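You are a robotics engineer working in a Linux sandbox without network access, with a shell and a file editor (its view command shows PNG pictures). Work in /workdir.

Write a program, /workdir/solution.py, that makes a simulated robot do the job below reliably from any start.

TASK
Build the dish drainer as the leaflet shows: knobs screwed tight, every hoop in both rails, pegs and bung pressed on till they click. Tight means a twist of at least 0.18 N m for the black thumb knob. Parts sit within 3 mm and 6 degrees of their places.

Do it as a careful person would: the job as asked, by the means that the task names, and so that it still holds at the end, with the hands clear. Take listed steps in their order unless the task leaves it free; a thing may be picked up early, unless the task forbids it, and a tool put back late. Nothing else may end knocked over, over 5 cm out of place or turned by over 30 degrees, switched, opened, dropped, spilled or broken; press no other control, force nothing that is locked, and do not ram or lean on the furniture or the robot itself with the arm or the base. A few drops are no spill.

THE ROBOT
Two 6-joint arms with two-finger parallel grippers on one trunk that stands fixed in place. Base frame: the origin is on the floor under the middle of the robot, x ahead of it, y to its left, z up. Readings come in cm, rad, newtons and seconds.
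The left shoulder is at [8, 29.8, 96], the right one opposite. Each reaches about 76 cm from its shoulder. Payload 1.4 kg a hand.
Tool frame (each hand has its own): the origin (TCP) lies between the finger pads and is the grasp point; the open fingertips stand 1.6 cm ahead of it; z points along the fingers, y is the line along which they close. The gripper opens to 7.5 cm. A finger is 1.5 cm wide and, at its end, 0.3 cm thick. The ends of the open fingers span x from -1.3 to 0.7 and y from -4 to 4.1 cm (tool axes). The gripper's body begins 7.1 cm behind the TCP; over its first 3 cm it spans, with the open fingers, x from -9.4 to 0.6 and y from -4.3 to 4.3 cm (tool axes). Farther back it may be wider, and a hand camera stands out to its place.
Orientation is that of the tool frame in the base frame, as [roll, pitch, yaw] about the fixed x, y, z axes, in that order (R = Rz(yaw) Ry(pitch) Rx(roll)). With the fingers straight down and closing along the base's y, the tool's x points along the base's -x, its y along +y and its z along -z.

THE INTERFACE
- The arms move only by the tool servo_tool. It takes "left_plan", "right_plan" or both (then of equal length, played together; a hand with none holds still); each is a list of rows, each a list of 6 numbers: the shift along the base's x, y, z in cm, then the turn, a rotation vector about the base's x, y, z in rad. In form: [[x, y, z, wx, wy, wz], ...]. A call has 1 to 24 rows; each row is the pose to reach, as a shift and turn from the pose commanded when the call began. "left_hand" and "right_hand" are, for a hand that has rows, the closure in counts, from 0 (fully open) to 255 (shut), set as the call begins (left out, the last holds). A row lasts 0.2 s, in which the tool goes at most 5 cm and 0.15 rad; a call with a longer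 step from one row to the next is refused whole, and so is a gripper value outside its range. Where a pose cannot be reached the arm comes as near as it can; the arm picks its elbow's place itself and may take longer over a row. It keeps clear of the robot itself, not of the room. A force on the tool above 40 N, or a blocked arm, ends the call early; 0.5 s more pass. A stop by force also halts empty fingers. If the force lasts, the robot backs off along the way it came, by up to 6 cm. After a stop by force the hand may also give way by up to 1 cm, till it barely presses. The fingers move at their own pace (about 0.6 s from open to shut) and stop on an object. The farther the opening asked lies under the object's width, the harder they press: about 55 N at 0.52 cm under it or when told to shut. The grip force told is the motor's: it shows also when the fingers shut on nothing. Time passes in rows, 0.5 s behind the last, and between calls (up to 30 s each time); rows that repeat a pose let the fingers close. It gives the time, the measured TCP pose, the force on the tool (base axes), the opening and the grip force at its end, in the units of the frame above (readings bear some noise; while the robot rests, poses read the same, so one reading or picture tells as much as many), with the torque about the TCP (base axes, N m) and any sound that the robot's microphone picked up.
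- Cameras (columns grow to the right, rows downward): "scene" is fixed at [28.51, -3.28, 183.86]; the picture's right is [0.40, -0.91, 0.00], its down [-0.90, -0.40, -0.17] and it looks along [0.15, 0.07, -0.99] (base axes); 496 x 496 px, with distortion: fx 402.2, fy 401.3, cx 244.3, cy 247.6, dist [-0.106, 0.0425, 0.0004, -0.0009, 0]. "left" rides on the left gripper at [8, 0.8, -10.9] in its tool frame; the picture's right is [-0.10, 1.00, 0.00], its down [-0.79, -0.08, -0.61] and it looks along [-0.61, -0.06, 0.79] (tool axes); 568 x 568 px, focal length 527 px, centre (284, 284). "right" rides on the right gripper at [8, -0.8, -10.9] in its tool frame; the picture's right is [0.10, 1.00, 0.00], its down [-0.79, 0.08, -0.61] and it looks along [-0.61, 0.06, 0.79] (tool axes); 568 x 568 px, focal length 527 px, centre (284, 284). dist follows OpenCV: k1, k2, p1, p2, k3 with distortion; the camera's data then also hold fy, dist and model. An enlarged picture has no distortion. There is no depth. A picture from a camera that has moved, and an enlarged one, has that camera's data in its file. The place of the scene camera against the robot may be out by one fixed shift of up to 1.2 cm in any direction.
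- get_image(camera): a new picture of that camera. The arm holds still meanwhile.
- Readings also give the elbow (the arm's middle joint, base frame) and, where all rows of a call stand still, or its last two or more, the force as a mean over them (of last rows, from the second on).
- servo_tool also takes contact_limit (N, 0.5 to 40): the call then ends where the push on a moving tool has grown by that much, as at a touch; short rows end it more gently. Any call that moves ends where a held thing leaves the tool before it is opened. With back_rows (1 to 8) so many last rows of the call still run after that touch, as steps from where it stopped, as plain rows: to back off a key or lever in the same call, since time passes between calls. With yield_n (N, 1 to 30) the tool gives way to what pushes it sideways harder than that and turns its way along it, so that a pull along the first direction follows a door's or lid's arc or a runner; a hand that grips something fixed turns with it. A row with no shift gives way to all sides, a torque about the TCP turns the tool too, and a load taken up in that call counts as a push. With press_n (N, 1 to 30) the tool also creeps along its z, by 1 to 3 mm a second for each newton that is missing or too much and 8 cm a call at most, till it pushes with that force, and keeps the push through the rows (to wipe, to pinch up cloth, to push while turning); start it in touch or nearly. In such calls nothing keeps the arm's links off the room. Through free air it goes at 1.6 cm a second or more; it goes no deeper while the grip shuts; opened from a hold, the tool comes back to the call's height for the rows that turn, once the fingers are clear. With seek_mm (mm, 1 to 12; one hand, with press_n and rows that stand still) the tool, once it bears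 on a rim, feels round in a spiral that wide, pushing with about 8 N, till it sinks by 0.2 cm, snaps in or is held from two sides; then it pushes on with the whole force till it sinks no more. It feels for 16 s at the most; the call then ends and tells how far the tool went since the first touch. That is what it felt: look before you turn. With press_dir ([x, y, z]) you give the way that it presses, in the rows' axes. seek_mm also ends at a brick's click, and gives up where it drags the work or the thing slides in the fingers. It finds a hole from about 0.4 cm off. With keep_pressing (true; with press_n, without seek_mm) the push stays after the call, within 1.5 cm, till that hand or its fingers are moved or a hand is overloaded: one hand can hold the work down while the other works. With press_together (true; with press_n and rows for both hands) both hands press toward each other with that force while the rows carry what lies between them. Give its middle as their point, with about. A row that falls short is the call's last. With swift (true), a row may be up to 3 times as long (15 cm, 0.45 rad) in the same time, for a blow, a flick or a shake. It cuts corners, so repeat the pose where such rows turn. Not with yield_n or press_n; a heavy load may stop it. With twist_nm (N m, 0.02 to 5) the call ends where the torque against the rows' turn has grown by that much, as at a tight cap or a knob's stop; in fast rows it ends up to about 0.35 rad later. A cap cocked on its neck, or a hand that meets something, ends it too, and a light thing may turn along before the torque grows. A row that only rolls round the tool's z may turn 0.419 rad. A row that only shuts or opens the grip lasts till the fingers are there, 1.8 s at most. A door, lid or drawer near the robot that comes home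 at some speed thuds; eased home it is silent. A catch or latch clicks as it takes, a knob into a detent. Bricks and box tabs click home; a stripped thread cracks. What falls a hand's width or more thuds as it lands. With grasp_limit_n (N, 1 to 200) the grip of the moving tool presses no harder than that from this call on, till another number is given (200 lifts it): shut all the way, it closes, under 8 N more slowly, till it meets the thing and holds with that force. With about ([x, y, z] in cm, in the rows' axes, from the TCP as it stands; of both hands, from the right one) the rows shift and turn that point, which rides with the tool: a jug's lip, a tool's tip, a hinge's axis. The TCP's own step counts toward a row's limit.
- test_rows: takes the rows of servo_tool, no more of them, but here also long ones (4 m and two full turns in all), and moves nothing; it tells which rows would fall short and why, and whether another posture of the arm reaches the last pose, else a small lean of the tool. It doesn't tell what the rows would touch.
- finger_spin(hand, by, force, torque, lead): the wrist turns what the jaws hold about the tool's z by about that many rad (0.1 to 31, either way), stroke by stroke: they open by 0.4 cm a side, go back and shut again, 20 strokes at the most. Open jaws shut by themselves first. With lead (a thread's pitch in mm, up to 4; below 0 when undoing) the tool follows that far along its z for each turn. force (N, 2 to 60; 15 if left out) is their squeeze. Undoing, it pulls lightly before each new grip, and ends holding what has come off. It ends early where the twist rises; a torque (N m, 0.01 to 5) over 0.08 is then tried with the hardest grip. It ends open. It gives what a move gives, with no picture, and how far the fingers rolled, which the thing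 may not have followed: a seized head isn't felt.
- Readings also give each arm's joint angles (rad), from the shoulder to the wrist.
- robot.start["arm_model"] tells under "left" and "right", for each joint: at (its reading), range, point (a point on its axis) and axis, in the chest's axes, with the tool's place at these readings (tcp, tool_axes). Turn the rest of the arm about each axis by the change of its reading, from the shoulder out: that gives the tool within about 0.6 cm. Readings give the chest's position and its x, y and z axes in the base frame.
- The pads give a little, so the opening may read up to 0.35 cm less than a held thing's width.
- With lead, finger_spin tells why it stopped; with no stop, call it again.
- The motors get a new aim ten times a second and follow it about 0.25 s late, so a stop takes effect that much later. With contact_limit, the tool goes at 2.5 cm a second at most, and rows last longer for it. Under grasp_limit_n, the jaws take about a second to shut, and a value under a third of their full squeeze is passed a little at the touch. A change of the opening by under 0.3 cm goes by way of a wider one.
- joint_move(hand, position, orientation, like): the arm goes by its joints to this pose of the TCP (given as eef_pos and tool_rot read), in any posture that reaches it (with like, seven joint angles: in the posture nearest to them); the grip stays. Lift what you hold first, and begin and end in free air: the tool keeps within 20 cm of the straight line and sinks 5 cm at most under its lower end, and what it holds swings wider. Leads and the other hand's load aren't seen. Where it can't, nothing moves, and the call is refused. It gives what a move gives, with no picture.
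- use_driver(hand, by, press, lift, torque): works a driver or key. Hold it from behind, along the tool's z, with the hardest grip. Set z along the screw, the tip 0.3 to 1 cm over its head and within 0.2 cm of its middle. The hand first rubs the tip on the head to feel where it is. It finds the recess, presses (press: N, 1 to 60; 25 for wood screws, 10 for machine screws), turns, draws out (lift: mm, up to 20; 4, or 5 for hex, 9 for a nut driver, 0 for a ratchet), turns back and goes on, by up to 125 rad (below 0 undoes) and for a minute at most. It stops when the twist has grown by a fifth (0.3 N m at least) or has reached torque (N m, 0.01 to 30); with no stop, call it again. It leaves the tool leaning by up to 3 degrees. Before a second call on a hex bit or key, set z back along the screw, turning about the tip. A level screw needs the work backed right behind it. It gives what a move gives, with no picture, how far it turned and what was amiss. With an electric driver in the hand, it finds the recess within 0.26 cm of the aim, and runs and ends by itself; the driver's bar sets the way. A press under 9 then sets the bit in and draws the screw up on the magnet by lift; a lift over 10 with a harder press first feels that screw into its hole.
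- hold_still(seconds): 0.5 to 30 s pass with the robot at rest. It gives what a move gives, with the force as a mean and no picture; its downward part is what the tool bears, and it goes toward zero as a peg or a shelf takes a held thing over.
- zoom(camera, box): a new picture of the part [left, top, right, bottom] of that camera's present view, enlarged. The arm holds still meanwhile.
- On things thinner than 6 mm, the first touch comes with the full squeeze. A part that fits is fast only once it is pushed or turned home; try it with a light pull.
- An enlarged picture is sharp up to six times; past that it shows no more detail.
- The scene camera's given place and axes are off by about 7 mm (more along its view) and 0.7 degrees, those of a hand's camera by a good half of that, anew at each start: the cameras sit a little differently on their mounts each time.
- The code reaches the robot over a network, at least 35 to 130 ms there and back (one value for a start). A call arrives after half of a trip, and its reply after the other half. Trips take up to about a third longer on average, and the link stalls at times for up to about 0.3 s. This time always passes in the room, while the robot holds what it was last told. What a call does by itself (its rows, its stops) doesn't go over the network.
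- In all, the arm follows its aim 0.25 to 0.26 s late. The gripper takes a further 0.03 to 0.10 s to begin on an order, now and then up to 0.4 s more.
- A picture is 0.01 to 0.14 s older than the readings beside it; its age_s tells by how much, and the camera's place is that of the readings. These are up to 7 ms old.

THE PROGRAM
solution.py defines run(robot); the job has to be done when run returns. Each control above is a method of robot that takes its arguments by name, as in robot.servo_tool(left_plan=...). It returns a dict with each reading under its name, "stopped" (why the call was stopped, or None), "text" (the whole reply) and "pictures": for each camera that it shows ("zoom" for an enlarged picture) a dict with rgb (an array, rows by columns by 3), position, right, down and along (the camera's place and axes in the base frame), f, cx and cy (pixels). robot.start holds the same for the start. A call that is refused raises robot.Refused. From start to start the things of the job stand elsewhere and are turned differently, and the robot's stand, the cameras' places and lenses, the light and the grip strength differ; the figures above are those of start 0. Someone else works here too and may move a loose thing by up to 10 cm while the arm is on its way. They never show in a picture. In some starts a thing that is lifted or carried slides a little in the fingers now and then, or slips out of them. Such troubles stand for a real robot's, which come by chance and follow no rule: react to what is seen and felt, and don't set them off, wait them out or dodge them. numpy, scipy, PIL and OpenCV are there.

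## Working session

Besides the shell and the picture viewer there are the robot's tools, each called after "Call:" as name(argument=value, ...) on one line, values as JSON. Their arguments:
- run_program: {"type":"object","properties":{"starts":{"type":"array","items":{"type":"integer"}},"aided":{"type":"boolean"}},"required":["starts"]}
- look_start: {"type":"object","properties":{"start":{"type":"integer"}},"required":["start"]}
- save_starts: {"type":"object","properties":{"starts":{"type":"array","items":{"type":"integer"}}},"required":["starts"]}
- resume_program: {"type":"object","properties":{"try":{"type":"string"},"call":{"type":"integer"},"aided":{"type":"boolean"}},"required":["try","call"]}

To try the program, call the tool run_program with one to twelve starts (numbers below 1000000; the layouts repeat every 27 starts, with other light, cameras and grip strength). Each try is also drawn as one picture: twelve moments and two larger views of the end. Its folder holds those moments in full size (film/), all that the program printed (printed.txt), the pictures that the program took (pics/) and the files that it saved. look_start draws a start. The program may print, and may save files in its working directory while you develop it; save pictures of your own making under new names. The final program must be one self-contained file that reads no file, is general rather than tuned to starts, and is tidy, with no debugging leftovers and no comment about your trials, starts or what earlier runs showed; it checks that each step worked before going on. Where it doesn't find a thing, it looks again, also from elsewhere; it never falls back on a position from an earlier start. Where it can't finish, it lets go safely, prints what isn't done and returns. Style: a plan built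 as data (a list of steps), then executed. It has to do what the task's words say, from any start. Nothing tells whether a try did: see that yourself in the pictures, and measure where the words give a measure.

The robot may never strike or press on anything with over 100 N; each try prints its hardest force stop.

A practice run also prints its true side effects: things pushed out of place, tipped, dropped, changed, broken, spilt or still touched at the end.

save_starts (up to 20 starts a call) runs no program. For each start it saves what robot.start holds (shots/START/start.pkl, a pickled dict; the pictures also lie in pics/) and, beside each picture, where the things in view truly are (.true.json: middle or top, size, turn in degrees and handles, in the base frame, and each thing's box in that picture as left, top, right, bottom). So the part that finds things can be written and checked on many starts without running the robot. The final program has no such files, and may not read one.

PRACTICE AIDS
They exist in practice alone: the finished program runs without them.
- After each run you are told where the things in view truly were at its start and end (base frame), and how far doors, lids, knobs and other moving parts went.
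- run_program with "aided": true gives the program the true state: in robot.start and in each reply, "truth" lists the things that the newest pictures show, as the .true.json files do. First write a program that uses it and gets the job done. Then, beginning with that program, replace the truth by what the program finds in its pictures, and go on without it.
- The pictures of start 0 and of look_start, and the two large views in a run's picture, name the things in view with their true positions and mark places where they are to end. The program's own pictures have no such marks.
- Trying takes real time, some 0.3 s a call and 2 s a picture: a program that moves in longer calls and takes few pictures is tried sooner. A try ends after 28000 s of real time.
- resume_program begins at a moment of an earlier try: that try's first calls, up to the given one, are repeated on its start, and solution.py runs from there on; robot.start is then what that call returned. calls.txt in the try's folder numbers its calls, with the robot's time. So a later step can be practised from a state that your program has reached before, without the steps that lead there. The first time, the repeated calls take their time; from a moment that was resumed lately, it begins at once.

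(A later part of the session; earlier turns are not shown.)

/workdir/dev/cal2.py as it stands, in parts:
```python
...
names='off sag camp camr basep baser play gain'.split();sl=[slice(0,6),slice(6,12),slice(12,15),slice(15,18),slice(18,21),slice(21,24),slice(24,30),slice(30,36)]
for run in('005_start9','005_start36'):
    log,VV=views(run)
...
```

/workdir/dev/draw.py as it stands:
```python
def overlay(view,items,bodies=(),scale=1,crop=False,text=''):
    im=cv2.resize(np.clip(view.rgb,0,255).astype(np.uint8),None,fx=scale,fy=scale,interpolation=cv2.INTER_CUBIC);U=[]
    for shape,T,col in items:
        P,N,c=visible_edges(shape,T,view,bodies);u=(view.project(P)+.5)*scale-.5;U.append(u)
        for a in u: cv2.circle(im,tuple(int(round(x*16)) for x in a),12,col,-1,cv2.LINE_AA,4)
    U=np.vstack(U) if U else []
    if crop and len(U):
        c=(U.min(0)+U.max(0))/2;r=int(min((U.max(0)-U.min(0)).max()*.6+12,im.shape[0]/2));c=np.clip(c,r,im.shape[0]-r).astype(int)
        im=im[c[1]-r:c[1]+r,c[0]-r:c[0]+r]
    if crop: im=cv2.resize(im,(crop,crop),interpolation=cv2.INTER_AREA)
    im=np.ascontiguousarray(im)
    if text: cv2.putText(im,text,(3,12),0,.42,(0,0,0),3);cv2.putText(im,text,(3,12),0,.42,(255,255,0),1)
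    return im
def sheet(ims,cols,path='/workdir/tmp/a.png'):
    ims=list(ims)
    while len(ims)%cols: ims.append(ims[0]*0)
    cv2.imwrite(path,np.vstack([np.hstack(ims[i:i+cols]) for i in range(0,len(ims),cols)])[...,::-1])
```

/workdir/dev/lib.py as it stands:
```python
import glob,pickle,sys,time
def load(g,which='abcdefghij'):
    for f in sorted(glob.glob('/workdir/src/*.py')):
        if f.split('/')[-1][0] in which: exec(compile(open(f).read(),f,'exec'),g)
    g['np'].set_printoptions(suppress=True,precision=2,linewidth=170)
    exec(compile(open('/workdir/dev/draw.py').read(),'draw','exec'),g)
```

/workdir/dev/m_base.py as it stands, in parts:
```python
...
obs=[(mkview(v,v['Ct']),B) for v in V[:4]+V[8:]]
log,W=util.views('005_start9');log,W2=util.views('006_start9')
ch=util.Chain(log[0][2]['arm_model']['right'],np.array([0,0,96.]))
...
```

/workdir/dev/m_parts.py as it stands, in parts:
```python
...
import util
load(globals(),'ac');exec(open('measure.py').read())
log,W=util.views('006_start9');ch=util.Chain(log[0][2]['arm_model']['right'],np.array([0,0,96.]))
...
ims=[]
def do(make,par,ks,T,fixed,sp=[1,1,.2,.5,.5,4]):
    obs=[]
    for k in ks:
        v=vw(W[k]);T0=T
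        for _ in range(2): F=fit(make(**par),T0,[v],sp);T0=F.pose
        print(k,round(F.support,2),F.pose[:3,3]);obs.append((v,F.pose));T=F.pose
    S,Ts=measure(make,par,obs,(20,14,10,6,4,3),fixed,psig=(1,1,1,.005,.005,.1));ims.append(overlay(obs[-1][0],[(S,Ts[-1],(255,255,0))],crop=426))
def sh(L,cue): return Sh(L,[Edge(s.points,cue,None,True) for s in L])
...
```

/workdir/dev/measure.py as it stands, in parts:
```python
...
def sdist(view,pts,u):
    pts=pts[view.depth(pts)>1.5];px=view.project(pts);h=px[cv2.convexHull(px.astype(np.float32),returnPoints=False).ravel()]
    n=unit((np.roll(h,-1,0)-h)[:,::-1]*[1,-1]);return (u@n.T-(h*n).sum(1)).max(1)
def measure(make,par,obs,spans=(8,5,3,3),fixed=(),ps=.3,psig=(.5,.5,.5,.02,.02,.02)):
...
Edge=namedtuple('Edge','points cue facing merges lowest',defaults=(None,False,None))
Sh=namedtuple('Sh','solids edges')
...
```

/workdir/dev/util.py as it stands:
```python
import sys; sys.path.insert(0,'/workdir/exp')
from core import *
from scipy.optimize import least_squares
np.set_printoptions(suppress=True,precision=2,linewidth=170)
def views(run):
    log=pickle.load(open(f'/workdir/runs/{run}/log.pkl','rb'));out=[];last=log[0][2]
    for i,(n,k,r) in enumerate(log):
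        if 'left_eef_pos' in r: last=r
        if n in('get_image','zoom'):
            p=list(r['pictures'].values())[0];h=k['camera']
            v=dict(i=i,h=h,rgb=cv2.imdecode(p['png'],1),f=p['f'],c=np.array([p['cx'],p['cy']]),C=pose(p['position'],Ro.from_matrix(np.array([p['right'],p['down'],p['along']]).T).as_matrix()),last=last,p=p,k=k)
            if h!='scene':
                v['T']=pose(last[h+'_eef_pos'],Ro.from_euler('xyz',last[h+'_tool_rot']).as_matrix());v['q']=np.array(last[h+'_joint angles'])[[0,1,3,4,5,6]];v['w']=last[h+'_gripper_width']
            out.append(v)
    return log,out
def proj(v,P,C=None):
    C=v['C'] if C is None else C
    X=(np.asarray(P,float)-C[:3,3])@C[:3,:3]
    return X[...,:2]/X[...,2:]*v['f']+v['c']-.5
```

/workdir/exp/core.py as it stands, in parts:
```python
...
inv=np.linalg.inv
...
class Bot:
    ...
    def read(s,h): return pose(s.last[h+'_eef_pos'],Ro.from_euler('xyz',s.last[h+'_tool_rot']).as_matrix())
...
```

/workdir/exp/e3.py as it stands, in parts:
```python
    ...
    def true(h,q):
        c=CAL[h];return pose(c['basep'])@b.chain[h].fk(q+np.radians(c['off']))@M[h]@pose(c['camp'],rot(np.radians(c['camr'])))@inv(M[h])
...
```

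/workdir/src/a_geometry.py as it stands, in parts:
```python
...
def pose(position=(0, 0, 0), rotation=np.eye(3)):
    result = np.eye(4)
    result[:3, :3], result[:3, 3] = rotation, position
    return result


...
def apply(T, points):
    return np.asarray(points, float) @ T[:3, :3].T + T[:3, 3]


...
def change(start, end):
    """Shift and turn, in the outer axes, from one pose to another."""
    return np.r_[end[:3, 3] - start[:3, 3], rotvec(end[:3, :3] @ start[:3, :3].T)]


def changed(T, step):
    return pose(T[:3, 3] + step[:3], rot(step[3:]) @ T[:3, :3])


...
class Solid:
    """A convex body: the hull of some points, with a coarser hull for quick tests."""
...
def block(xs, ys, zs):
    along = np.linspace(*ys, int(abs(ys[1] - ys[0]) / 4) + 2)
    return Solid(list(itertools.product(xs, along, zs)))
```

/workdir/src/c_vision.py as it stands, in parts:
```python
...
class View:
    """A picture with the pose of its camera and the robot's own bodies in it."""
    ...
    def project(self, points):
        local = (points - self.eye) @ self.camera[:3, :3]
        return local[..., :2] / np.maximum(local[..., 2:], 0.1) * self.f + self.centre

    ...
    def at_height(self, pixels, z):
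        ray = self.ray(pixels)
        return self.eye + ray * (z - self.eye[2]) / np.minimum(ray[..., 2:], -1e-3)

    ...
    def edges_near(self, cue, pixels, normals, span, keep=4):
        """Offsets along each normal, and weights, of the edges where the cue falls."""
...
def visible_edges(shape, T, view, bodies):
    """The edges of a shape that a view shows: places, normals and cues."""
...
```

View /workdir/tmp/a.png

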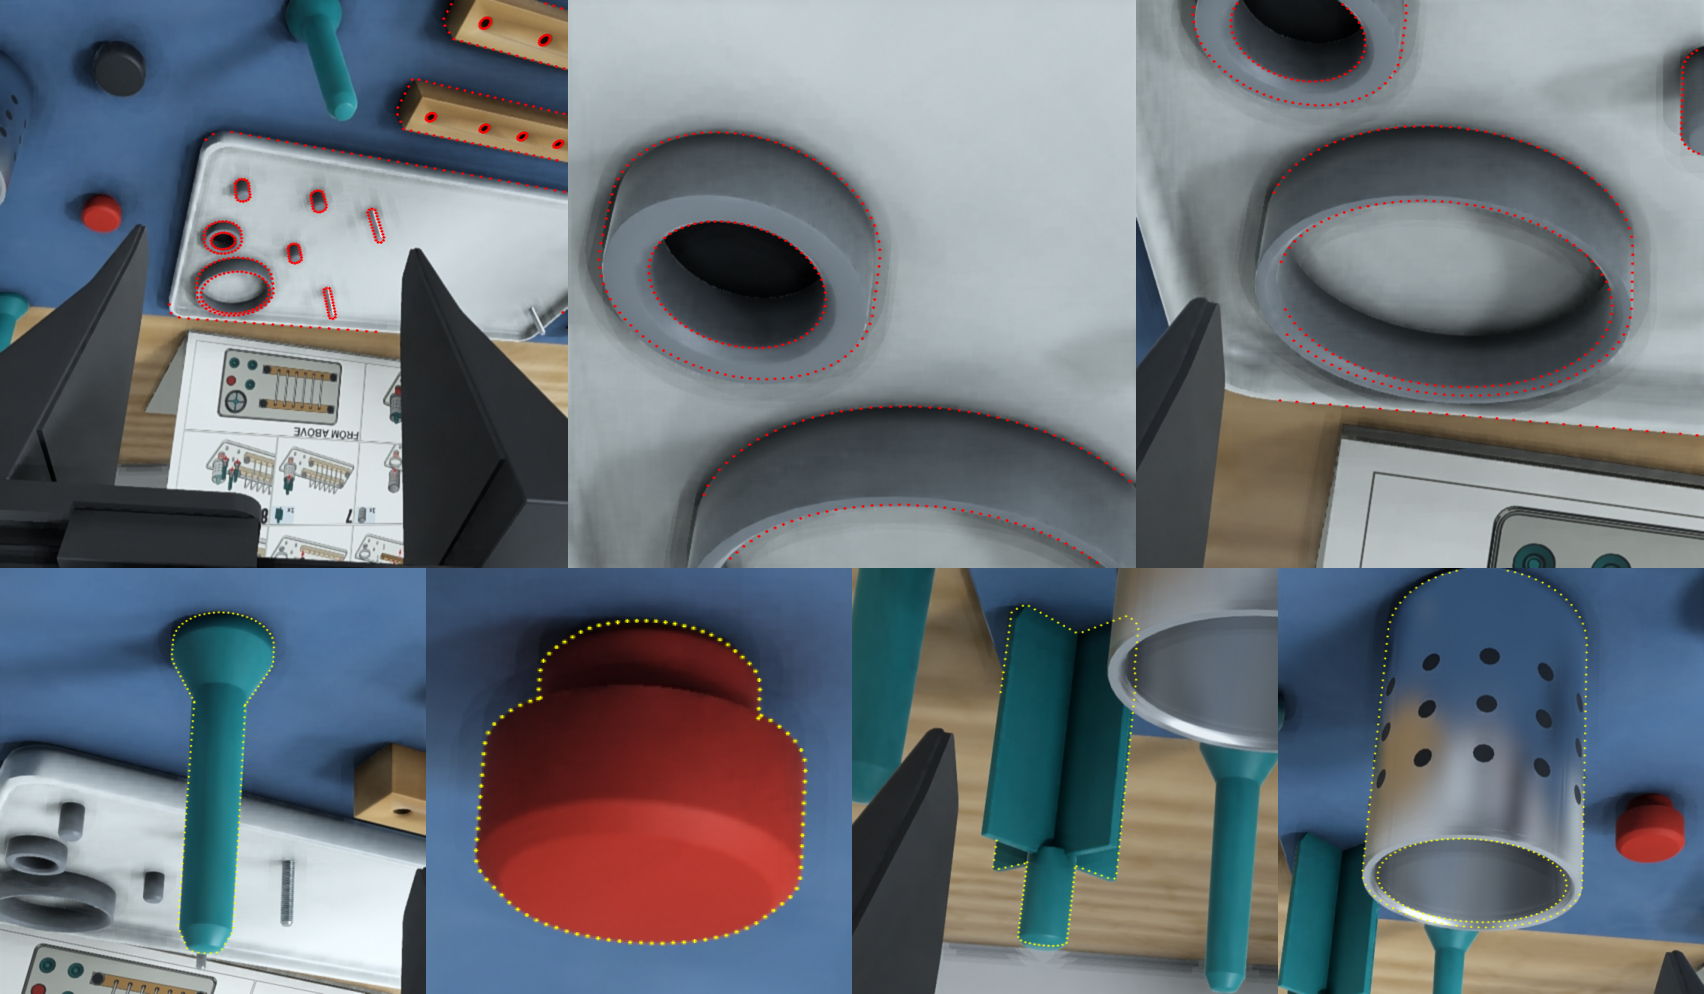

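```bash
cd /workdir/dev; sed -i 's/psig=(1,1,1,.005,.005,.1)/psig=(1,1,1,.05,.05,.1)/; s/sp=\[1,1,.2,.5,.5,4\]/sp=[1,1,.5,2,2,4]/' m_parts.py; python3 m_parts.py | grep =; cat > m_fing.py <<'EOF'
from lib import *
import util
load(globals(),'ac');exec(open('measure.py').read())
def make(w,xa,xb,yt,z1,x1,y1,i1,x2,y2,i2,z2,x3,y3,i3,xf):
    L=[]
    for s in(1,-1):
        secs=[(1.6,xa,xb,0,yt),(1.3,xf,xb-.25,0,yt+.08),(z1,xf,x1,i1,y1),(z2,xf,x2,i2,y2),(-5.5,xf,x3,i3,y3)]
        for part in(secs[:3],secs[2:]):
            L.append(Solid([[x,s*(w/2+y),z] for z,a,b,c,d in part for x in(a,b) for y in(c,d)]))
    return Sh(L+[block((-9,.7),(-7,7),(-12,-5.3))],[Edge(s.points,'dark',None,True) for s in L])
par=dict(xa=.45,xb=-.45,yt=.2,z1=-1,x1=-2.6,y1=.8,i1=.05,x2=-6.5,y2=2.4,i2=.1,z2=-4.3,x3=-9,y3=2.6,i3=.15,xf=.6)
obs=[];Ts=[]
for run in('005_start9','005_start36'):
    log,W=util.views(run)
    for h,sg in(('left',1),('right',-1)):
        V=[v for v in W if v['h']==h];M=inv(V[0]['T'])@V[0]['C'];M[:3,3]=[8.02,.8*sg,-10.97]
        vs=[(View(dict(v['p'],rgb=v['rgb']),M),w) for v,w in zip(V[:8],[5,2.706,1.206,0,7.5,7.5,7.5,7.5])]
        F=fit(make(7.5,**par),np.eye(4),[v for v,w in vs[4:]],[.3,.3,.3,.3,.3,.3],frame=pose(M[:3,3]));print(F.support,change(np.eye(4),F.pose))
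        obs+=[(v,w,len(Ts)) for v,w in vs];Ts.append(F.pose)
        A=np.vstack([np.c_[v['T'][:3,:3],np.eye(3)] for v in V]);b=np.concatenate([v['C'][:3,3]-v['T'][:3,3] for v in V]);s=np.linalg.lstsq(A,b)[0];print('  mount+d',s,np.std(A@s-b))
names=list(par);n=len(names);p0=np.array(list(par.values()));x=np.r_[p0,np.zeros(24)]
for span in(12,8,5,3,3):
    E=[]
    for v,w,g in obs:
        S=make(w,*x[:n]);T=changed(Ts[g],x[n+6*g:n+6*g+6])
        for j,e in enumerate(S.edges):
            P,N,c=visible_edges(Sh(S.solids,[e]),T,v,[])
            if len(P)<2: continue
            u=v.project(P);o,ww=v.edges_near(e.cue,u,N,span,1);E.append((v,w,g,j,(u+N*o)[ww[:,0]>.8]))
    def f(x):
        S={w:make(w,*x[:n]) for w in{o[1] for o in obs}}
        return np.concatenate([sdist(v,apply(changed(Ts[g],x[n+6*g:n+6*g+6]),S[w].edges[j].points),u) for v,w,g,j,u in E if len(u)]+[(x[:n]-p0)/.2]+[change(np.eye(4),changed(Ts[g],x[n+6*g:n+6*g+6]))/[.15,.15,.15,.003,.003,.003] for g in range(4)])
    r=least_squares(f,x,loss='soft_l1',f_scale=.5,max_nfev=6);x=r.x
print(np.median(abs(r.fun)),dict(zip(names,x.round(3).tolist())))
for g in range(4): print(change(np.eye(4),changed(Ts[g],x[n+6*g:n+6*g+6]))*[1,1,1,57,57,57])
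sheet([overlay(v,[(make(w,*x[:n]),changed(Ts[g],x[n+6*g:n+6*g+6]),(255,0,0))])[180:] for v,w,g in(obs[1],obs[13],obs[19])],3)
EOF
python3 m_fing.py
```

```text
r0=1.506, z0=0.506?, r1=0.745, z1=1.919, z2=8.827, r2=0.459
r0=0.901, z0=0.862, z1=1.798, r2=1.136, h=1.970, c=0.141
a=2.549, t=0.116, z0=7.239, c=0.313?, r1=0.701, z2=9.503?, r2=0.695
r=3.075, ri=2.731
0.5555840974686252 [-0.3   0.25  0.31  0.    0.02 -0.  ]
  mount+d [  8.01   0.79 -10.95  -0.09  -0.14   0.06] 0.018141753464406437
0.5227705391574793 [-0.69 -0.13  0.02 -0.    0.01  0.  ]
  mount+d [  8.01  -0.78 -10.93  -0.01   0.03   0.03] 0.01493894004699265
0.5217713029704998 [-0.3  -0.02 -0.2  -0.    0.01  0.  ]
  mount+d [  8.01   0.79 -10.95   0.17   0.02   0.06] 0.015927961048832404
0.4540612257401215 [-0.81 -0.02 -0.1  -0.    0.    0.  ]
  mount+d [  8.02  -0.79 -10.95  -0.01  -0.02   0.01] 0.016527673297574392
0.21941917137621658 {'xa': 0.525, 'xb': -0.706, 'yt': 0.244, 'z1': -1.09, 'x1': -2.989, 'y1': 0.745, 'i1': 0.06, 'x2': -6.183, 'y2': 2.262, 'i2': 0.302, 'z2': -4.881, 'x3': -8.888, 'y3': 2.575, 'i3': 1.311, 'xf': 0.532}
[-0.13  0.23  0.29 -0.11 -0.09 -0.37]
[-0.51 -0.14  0.   -0.3  -0.37 -0.09]
[-0.12 -0.02 -0.23 -0.28 -0.1   0.23]
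[-0.59 -0.03 -0.12 -0.31  0.25 -0.08]
```

View /workdir/tmp/a.png

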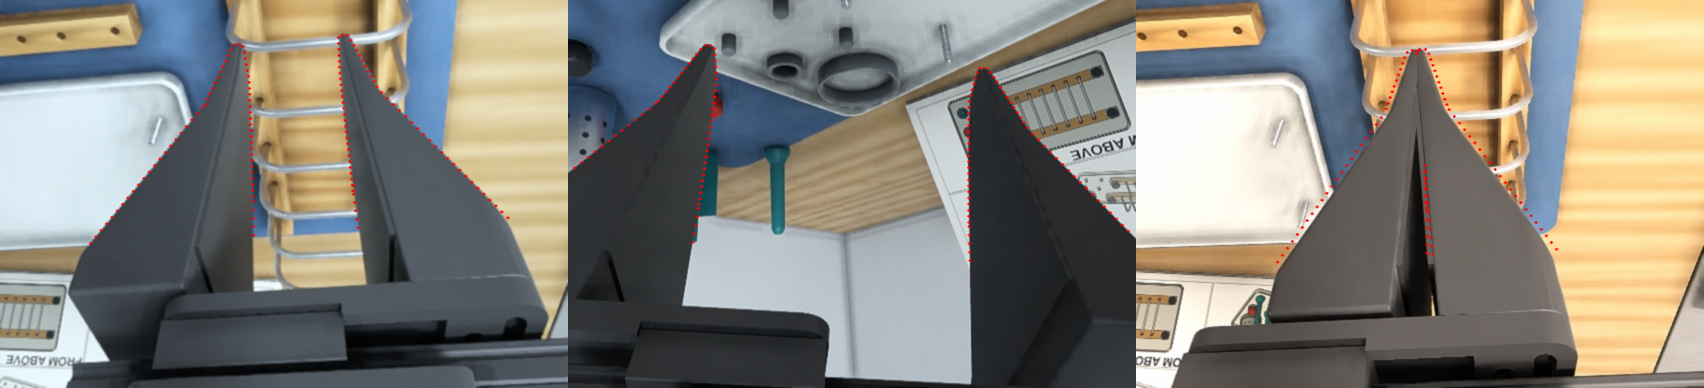

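```bash
cd /workdir
cd dev; cat > t.py <<'EOF'
from lib import *
import util,json
load(globals(),'ac')
ims=[]
for s in(3,4,11,13,16,8):
    for c in('right','scene'):
        for t in json.load(open(f'../shots/{s}/pics/000_{c}.true.json'))['things']:
            if 'box' in t and t['tilt']>20 and c=='right':
                b=np.array(t['box']);m=(b[:2]+b[2:])/2;r=int((b[2:]-b[:2]).max()*1.5)
                im=cv2.getRectSubPix(cv2.imread(f'../shots/{s}/pics/000_{c}.png'),(r,r),tuple(m))[...,::-1];ims.append((255*(cv2.resize(im,(280,280),interpolation=cv2.INTER_CUBIC)/255)**.6).astype(np.uint8));print(s,t['name'],t['tilt'])
im=cv2.imread('../runs/006_start9/pics/026_right.png')[...,::-1];ims.append(cv2.resize(im[:160,220:380],(280,280),interpolation=cv2.INTER_CUBIC))
im=cv2.imread('../runs/001_start0/pics/003_zoom.png')[...,::-1];ims.append(cv2.resize(im[155:210,182:237],(280,280),interpolation=cv2.INTER_CUBIC))
im=cv2.imread('../shots/6/pics/000_scene.png')[...,::-1];ims.append(cv2.resize(im[250:450,60:260],(280,280),interpolation=cv2.INTER_CUBIC))
sheet(ims,6)
for s,pts,z in((0,[(367,428),(35,297)],87),(0,[(367,428),(35,297)],90),(0,[(478,134),(131,1),(385,378)],74),(9,[(399,207),(127,358)],74)):
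    p=pickle.load(open(f'../shots/{s}/start.pkl','rb'))['pictures']['scene'];K=np.array([[p['f'],0,p['cx']],[0,p.get('fy',p['f']),p['cy']],[0,0,1]])
    v=View(p,pose(p['position'],np.c_[p['right'],p['down'],p['along']]));print(p.keys(),v.at_height(cv2.undistortPoints(np.array(pts,float)[:,None],K,np.array(p['dist']),P=K)[:,0],z))
EOF
python3 t.py
```

```text
3 glass peg 95
11 black thumb knob 180
13 black thumb knob 85
dict_keys(['position', 'right', 'down', 'along', 'f', 'cx', 'cy', 'fy', 'dist', 'model', 'age_s', 'rgb']) [[ 15.93 -40.28  87.  ]
 [ 11.39  45.23  87.  ]]
dict_keys(['position', 'right', 'down', 'along', 'f', 'cx', 'cy', 'fy', 'dist', 'model', 'age_s', 'rgb']) [[ 16.32 -39.14  90.  ]
 [ 11.92  43.72  90.  ]]
dict_keys(['position', 'right', 'down', 'along', 'f', 'cx', 'cy', 'fy', 'dist', 'model', 'age_s', 'rgb']) [[106.12 -46.85  74.  ]
 [104.77  70.3   74.  ]
 [ 28.19 -44.89  74.  ]]
dict_keys(['position', 'right', 'down', 'along', 'f', 'cx', 'cy', 'fy', 'dist', 'model', 'age_s', 'rgb']) [[ 43.97 -58.26  74.  ]
 [ 19.11  39.59  74.  ]]
```

View /workdir/tmp/a.png

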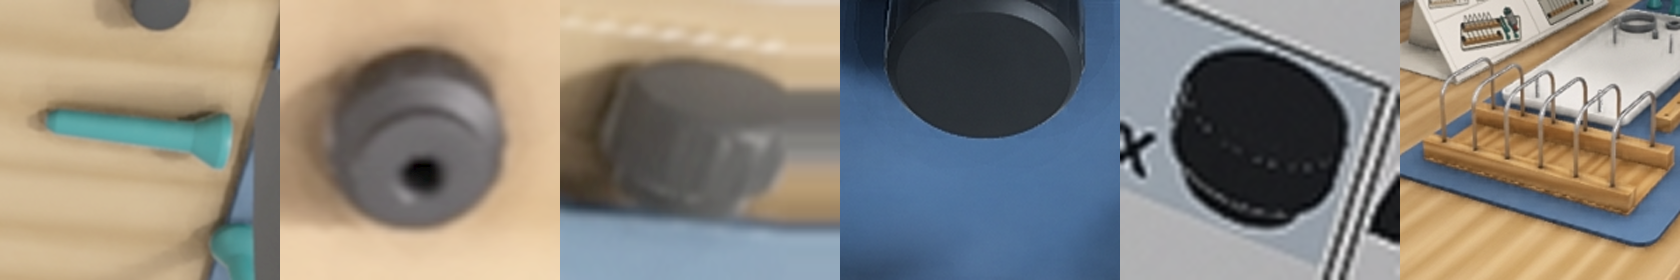

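```bash
cd /workdir && ls . src dev exp runs && cat src/a_geometry.py src/c_vision.py
```

```text
.:
dev
exp
pics
runs
shots
solution.py
src
start0
tmp

dev:
cal1.py
cal2.py
draw.py
lib.py
m_base.py
m_fing.py
m_parts.py
measure.py
mont.py
t.py
util.py

exp:
core.py
e2.py
e3.py
e4.py

runs:
001_start0
004_start0
005_start36
005_start9
006_start9
007_start1
007_start9

src:
a_geometry.py
c_vision.py
"""Builds the dish drainer of the leaflet with two arms and their hand cameras.

Lengths are in cm and poses are 4 x 4 matrices. The arms first calibrate
themselves on the drainer's base; from then on every part is measured by fitting
its outline to a picture, before it is gripped, in the hand and in its place.
"""
import itertools
from collections import namedtuple

import cv2
import numpy as np
from scipy.ndimage import maximum_filter1d
from scipy.optimize import least_squares, linear_sum_assignment
from scipy.spatial import ConvexHull
from scipy.spatial.transform import Rotation

# ---------------------------------------------------------------- geometry

X, Y, Z = np.eye(3)
DEG = np.pi / 180
norm = np.linalg.norm


def rot(vector):
    return cv2.Rodrigues(np.asarray(vector, float))[0]


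def rotvec(matrix):
    return cv2.Rodrigues(np.ascontiguousarray(matrix[:3, :3]))[0].ravel()


def pose(position=(0, 0, 0), rotation=np.eye(3)):
    result = np.eye(4)
    result[:3, :3], result[:3, 3] = rotation, position
    return result


def turn(vector, about=(0, 0, 0)):
    """The motion that turns by a rotation vector about a point."""
    rotation = rot(vector)
    return pose(about - rotation @ about, rotation)


def inv(T):
    return pose(-T[:3, :3].T @ T[:3, 3], T[:3, :3].T)


def apply(T, points):
    return np.asarray(points, float) @ T[:3, :3].T + T[:3, 3]


def unit(vector):
    return vector / (norm(vector, axis=-1, keepdims=True) + 1e-12)


def angle(a, b):
    return np.arccos(np.clip(unit(a) @ unit(b), -1, 1))


def swing(a, b):
    """The shortest rotation vector that takes direction a to direction b."""
    axis = np.cross(a, b)
    if norm(axis) < 1e-9:
        axis = np.cross(a, X if abs(a[0]) < 0.9 else Y)
    return unit(axis) * angle(a, b)


def change(start, end):
    """Shift and turn, in the outer axes, from one pose to another."""
    return np.r_[end[:3, 3] - start[:3, 3], rotvec(end[:3, :3] @ start[:3, :3].T)]


def changed(T, step):
    return pose(T[:3, 3] + step[:3], rot(step[3:]) @ T[:3, :3])


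def between(start, end, shift=4.0, twist=0.14):
    """Evenly spaced poses after start, up to end."""
    step = change(start, end)
    count = int(max(norm(step[:3]) / shift, norm(step[3:]) / twist)) + 1
    return [changed(start, step * k / count) for k in range(1, count + 1)]


def downward(yaw=0.0, pitch=0.0, roll=0.0):
    """Tool axes with the fingers down; pitch leans the tips away from the camera."""
    return rot(Z * yaw * DEG) @ rot(X * roll * DEG) @ rot(Y * (180 - pitch) * DEG)


def circle(radius, z, x=0.0, y=0.0, count=48):
    a = np.arange(count) * 2 * np.pi / count
    return np.c_[x + radius * np.cos(a), y + radius * np.sin(a), np.full(count, z)]


class Solid:
    """A convex body: the hull of some points, with a coarser hull for quick tests."""

    def __init__(self, points, coarse=None):
        self.points = np.array(points, float)
        hull = ConvexHull(self.points if coarse is None else coarse)
        self.faces = np.unique(hull.equations.round(4), axis=0)
        self.middle = (self.points.min(0) + self.points.max(0)) / 2
        self.radius = norm(self.points - self.middle, axis=1).max()
        self.triangles = hull.points[hull.simplices]

    def distance(self, points):
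        """How far points lie outside (negative inside); never too large."""
        return (points @ self.faces[:, :3].T + self.faces[:, 3]).max(-1)

    def crossed(self, eye, points, margin, reach):
        """Which lines of sight meet the body within reach times their length."""
        rate = (points - eye) @ self.faces[:, :3].T + 1e-12
        at = (margin - self.faces[:, :3] @ eye - self.faces[:, 3]) / rate
        enter = np.where(rate < 0, at, 0).max(1)
        leave = np.where(rate > 0, at, np.inf).min(1)
        return np.maximum(enter, 0) < np.minimum(leave, reach)

    def skin(self, spacing):
        """Points spread over the surface."""
        found = [self.triangles.reshape(-1, 3)]
        for corners in self.triangles:
            n = int(norm(corners - np.roll(corners, 1, 0), axis=1).max() / spacing) + 1
            shares = [(i, j, n - i - j) for i in range(n + 1) for j in range(n + 1 - i)]
            found.append(np.array(shares) @ corners / n)
        found = np.vstack(found)
        return found[np.unique(np.floor(found / spacing), axis=0, return_index=True)[1]]


def lathe(profile, x=0.0, y=0.0):
    """A round body from (radius, height) pairs."""
    return Solid(*(np.vstack([circle(r, z, x, y, n) for r, z in profile]) for n in (48, 16)))


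def block(xs, ys, zs):
    along = np.linspace(*ys, int(abs(ys[1] - ys[0]) / 4) + 2)
    return Solid(list(itertools.product(xs, along, zs)))


# ---------------------------------------------------------------- pictures

Fit = namedtuple("Fit", "pose information support count")


class View:
    """A picture with the pose of its camera and the robot's own bodies in it."""

    def __init__(self, picture, camera, hidden_by=()):
        self.rgb = cv2.GaussianBlur(picture["rgb"].astype(np.float32), (0, 0), 0.7)
        self.f = picture["f"]
        self.centre = np.array([picture["cx"], picture["cy"]]) - 0.5
        self.size = np.array(self.rgb.shape[1::-1])
        self.camera = camera
        self.hidden_by = list(hidden_by)
        self.cues = {}

    @property
    def eye(self):
        return self.camera[:3, 3]

    def depth(self, points):
        return (points - self.eye) @ self.camera[:3, 2]

    def project(self, points):
        local = (points - self.eye) @ self.camera[:3, :3]
        return local[..., :2] / np.maximum(local[..., 2:], 0.1) * self.f + self.centre

    def ray(self, pixels):
        flat = (np.asarray(pixels) - self.centre) / self.f
        return flat @ self.camera[:3, :2].T + self.camera[:3, 2]

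    def at_height(self, pixels, z):
        ray = self.ray(pixels)
        return self.eye + ray * (z - self.eye[2]) / np.minimum(ray[..., 2:], -1e-3)

    def shows(self, points, border=3):
        pixels = self.project(points)
        return ((pixels > border) & (pixels < self.size - 1 - border)).all(-1)

    def cue(self, name):
        """A picture in which the named material is brighter than its surroundings."""
        if name not in self.cues:
            r, g, b = cv2.split(np.log(self.rgb + 12))
            self.cues[name] = {
                "any": lambda: cv2.merge([r, g, b]),
                "light": lambda: (2 * r + g + b) / 4,
                "dark": lambda: -np.maximum(r, b),
                "wood": lambda: 0.8 * r - 0.6 * b,
                "teal": lambda: g - 0.4 * r - 0.6 * b,
                "red": lambda: (r - g) / 2,
            }[name]()
        return self.cues[name]

    def sample(self, image, pixels):
        pixels = pixels.astype(np.float32)
        return cv2.remap(image, pixels[..., 0], pixels[..., 1], cv2.INTER_LINEAR,
                         borderMode=cv2.BORDER_REPLICATE)

    def edges_near(self, cue, pixels, normals, span, keep=4):
        """Offsets along each normal, and weights, of the edges where the cue falls."""
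        line = pixels[:, None] + normals[:, None] * np.arange(-span - 2, span + 3)[:, None]
        side = normals[:, None, ::-1] * [1.2, -1.2]
        colour, value = (sum(self.sample(image, line + side * k) for k in (-1, 0, 1)) / 3
                         for image in (self.rgb, self.cue(cue)))
        slope = norm(colour[:, :-2] - colour[:, 2:], axis=2)
        left, mid, right = slope[:, :-2], slope[:, 1:-1], slope[:, 2:]
        offset = 0.5 * (left - right) / np.minimum(left - 2 * mid + right, -1e-6)
        offset = np.clip(offset, -1, 1) + np.arange(-span, span + 1)
        fall = value[:, 1:-3] - value[:, 3:-1]
        fall = norm(fall, axis=2) / 1.5 if cue == "any" else np.maximum(fall, 0)
        fall = fall * ((mid >= left) & (mid > right))
        weight = fall ** 2 / (fall ** 2 + 0.06 ** 2)
        weight *= fall / (maximum_filter1d(fall, 9, axis=1) + 1e-6)
        best = np.argsort(-weight, axis=1)[:, :keep]
        return np.take_along_axis(offset, best, 1), np.take_along_axis(weight, best, 1)


def hidden(eye, points, bodies, reach=1.0):
    """Which points are covered by bodies, given as (solid, pose, margin)."""
    covered = np.zeros(len(points), bool)
    sight = unit(points - eye)
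    for solid, T, margin in bodies:
        to_middle = apply(T, solid.middle) - eye
        off_line = to_middle @ to_middle - (sight @ to_middle) ** 2
        near = (off_line < (solid.radius + margin + 0.1) ** 2) & ~covered
        if near.any():
            back = inv(T)
            covered[near] = solid.crossed(apply(back, eye), apply(back, points[near]),
                                          margin, reach)
    return covered


def outline(view, points):
    """Samples of the outline of a convex set of points: places and outward normals."""
    points = points[view.depth(points) > 1.5]
    nothing = np.zeros((0, 3)), np.zeros((0, 2))
    if len(points) < 3:
        return nothing
    pixels = view.project(points)
    if (pixels.max(0) < 0).any() or (pixels.min(0) > view.size).any():
        return nothing
    first = cv2.convexHull(pixels.astype(np.float32), returnPoints=False).ravel()
    second = np.roll(first, -1)
    sides = pixels[second] - pixels[first]
    ends = np.r_[0, np.cumsum(norm(sides, axis=1))]
    count = int(2.5 * np.sqrt(ends[-1]) + ends[-1] / 30) + 1
    at = (np.arange(count) + 0.5) * ends[-1] / count
    k = np.searchsorted(ends, at) - 1
    share = (at - ends[k]) / (ends[k + 1] - ends[k])
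    a, b = points[first[k]], points[second[k]]
    share = share * view.depth(a) / (share * view.depth(a) + (1 - share) * view.depth(b))
    places = a + (b - a) * share[:, None]
    keep = view.shows(places)
    return places[keep], unit(sides[k][keep, ::-1] * [1, -1])


def visible_edges(shape, T, view, bodies):
    """The edges of a shape that a view shows: places, normals and cues."""
    eye = apply(inv(T), view.eye)
    places, normals, cues = [np.zeros((0, 3))], [np.zeros((0, 2))], []
    for edge in shape.edges:
        if edge.facing is not None and unit(eye - edge.points.mean(0)) @ edge.facing < 0.15:
            continue
        points, across = outline(view, apply(T, edge.points))
        others = [(s, T, -0.02) for s in shape.solids if s.points is not edge.points]
        keep = ~hidden(view.eye, points, others, 9.0 if edge.merges else 0.995)
        if edge.lowest is not None:
            keep &= apply(inv(T), points)[:, 2] > edge.lowest
        places.append(points[keep])
        normals.append(across[keep])
        cues += [edge.cue] * keep.sum()
    places, normals = np.vstack(places), np.vstack(normals)
    keep = ~hidden(view.eye, places, view.hidden_by + list(bodies))
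    return places[keep], normals[keep], np.array(cues, str)[keep]


def edge_evidence(shape, T, frame, spread, views, bodies):
    """For each edge sample: pixels per unit of motion in frame, and the edges near it."""
    gains, offsets, weights = [np.zeros((0, 6))], [np.zeros((0, 4))], [np.zeros((0, 4))]
    for view in views:
        places, normals, cues = visible_edges(shape, T, view, bodies)
        pixels = view.project(places)
        slope = -(normals * (pixels - view.centre)).sum(1)
        push = np.c_[normals * view.f, slope] / view.depth(places)[:, None]
        push = push @ view.camera[:3, :3].T @ frame[:3, :3]
        gain = np.c_[push, np.cross(apply(inv(frame), places), push)]
        for cue in np.unique(cues):
            mine = cues == cue
            span = int(min(6 + 3 * np.median(norm(gain[mine] * spread, axis=1)), 110))
            offset, weight = view.edges_near(cue, pixels[mine], normals[mine], span)
            gains.append(gain[mine])
            offsets.append(offset)
            weights.append(weight)
    return np.vstack(gains), np.vstack(offsets), np.vstack(weights)


def settle_on_edges(gains, offsets, weights, starts, widths, mean):
    """Pulls each start (in units of the prior) onto the edges; returns the best one."""
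    x = starts
    outer = (gains[:, :, None] * gains[:, None]).reshape(-1, 36)
    for width in widths:
        miss = offsets - (x @ gains.T)[..., None]
        match = weights * np.exp(-0.5 * (miss / width) ** 2)
        share = match / (match.sum(2, keepdims=True) + 0.2) / (2.5 * width) ** 2
        information = (share.sum(2) @ outer).reshape(-1, 6, 6)
        pull = (share * offsets).sum(2) @ gains + mean
        x = np.linalg.solve(information + np.eye(6), pull[..., None])[..., 0]
    best = np.argmax(match.max(2).sum(1) - ((x - mean) ** 2).sum(1))
    return x[best], information[best], match[best].max(1).mean()


def fit(shape, guess, views, spread, bodies=(), frame=None):
    """Moves a shape from a guess onto the edges in the views.

    spread says how far the guess may be off, along and about the axes of frame
    (by default the world's axes at the shape's origin). The support of the result
    is the share of the expected edges that the pictures confirm.
    """
    frame = pose(guess[:3, 3]) if frame is None else frame
    spread = np.array(spread, float) * [1, 1, 1, DEG, DEG, DEG]
    total, T = np.zeros(6), guess
    for scale in (1.0, 0.15, 0.0, 0.0):
        gains, offsets, weights = edge_evidence(shape, T, frame, spread * scale, views, bodies)
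        if len(gains) < 12:
            return Fit(guess, np.zeros((6, 6)), 0.0, len(gains))
        gains = gains * spread
        starts = np.zeros((1, 6))
        if scale:
            starts = np.r_[starts, np.random.default_rng(0).normal(0, 1.2 * scale, (47, 6))]
        widest = max(2.0, 0.5 * scale * np.median(norm(gains, axis=1)))
        widths = np.r_[np.geomspace(widest, 1.0, 9), 1.0]
        x, information, support = settle_on_edges(gains, offsets, weights, starts, widths, -total)
        total += x
        step = x * spread
        T = frame @ pose(step[:3], rot(step[3:])) @ inv(frame) @ T
        frame = frame @ pose(step[:3])
    return Fit(T, information / np.outer(spread, spread), support, len(gains))
```

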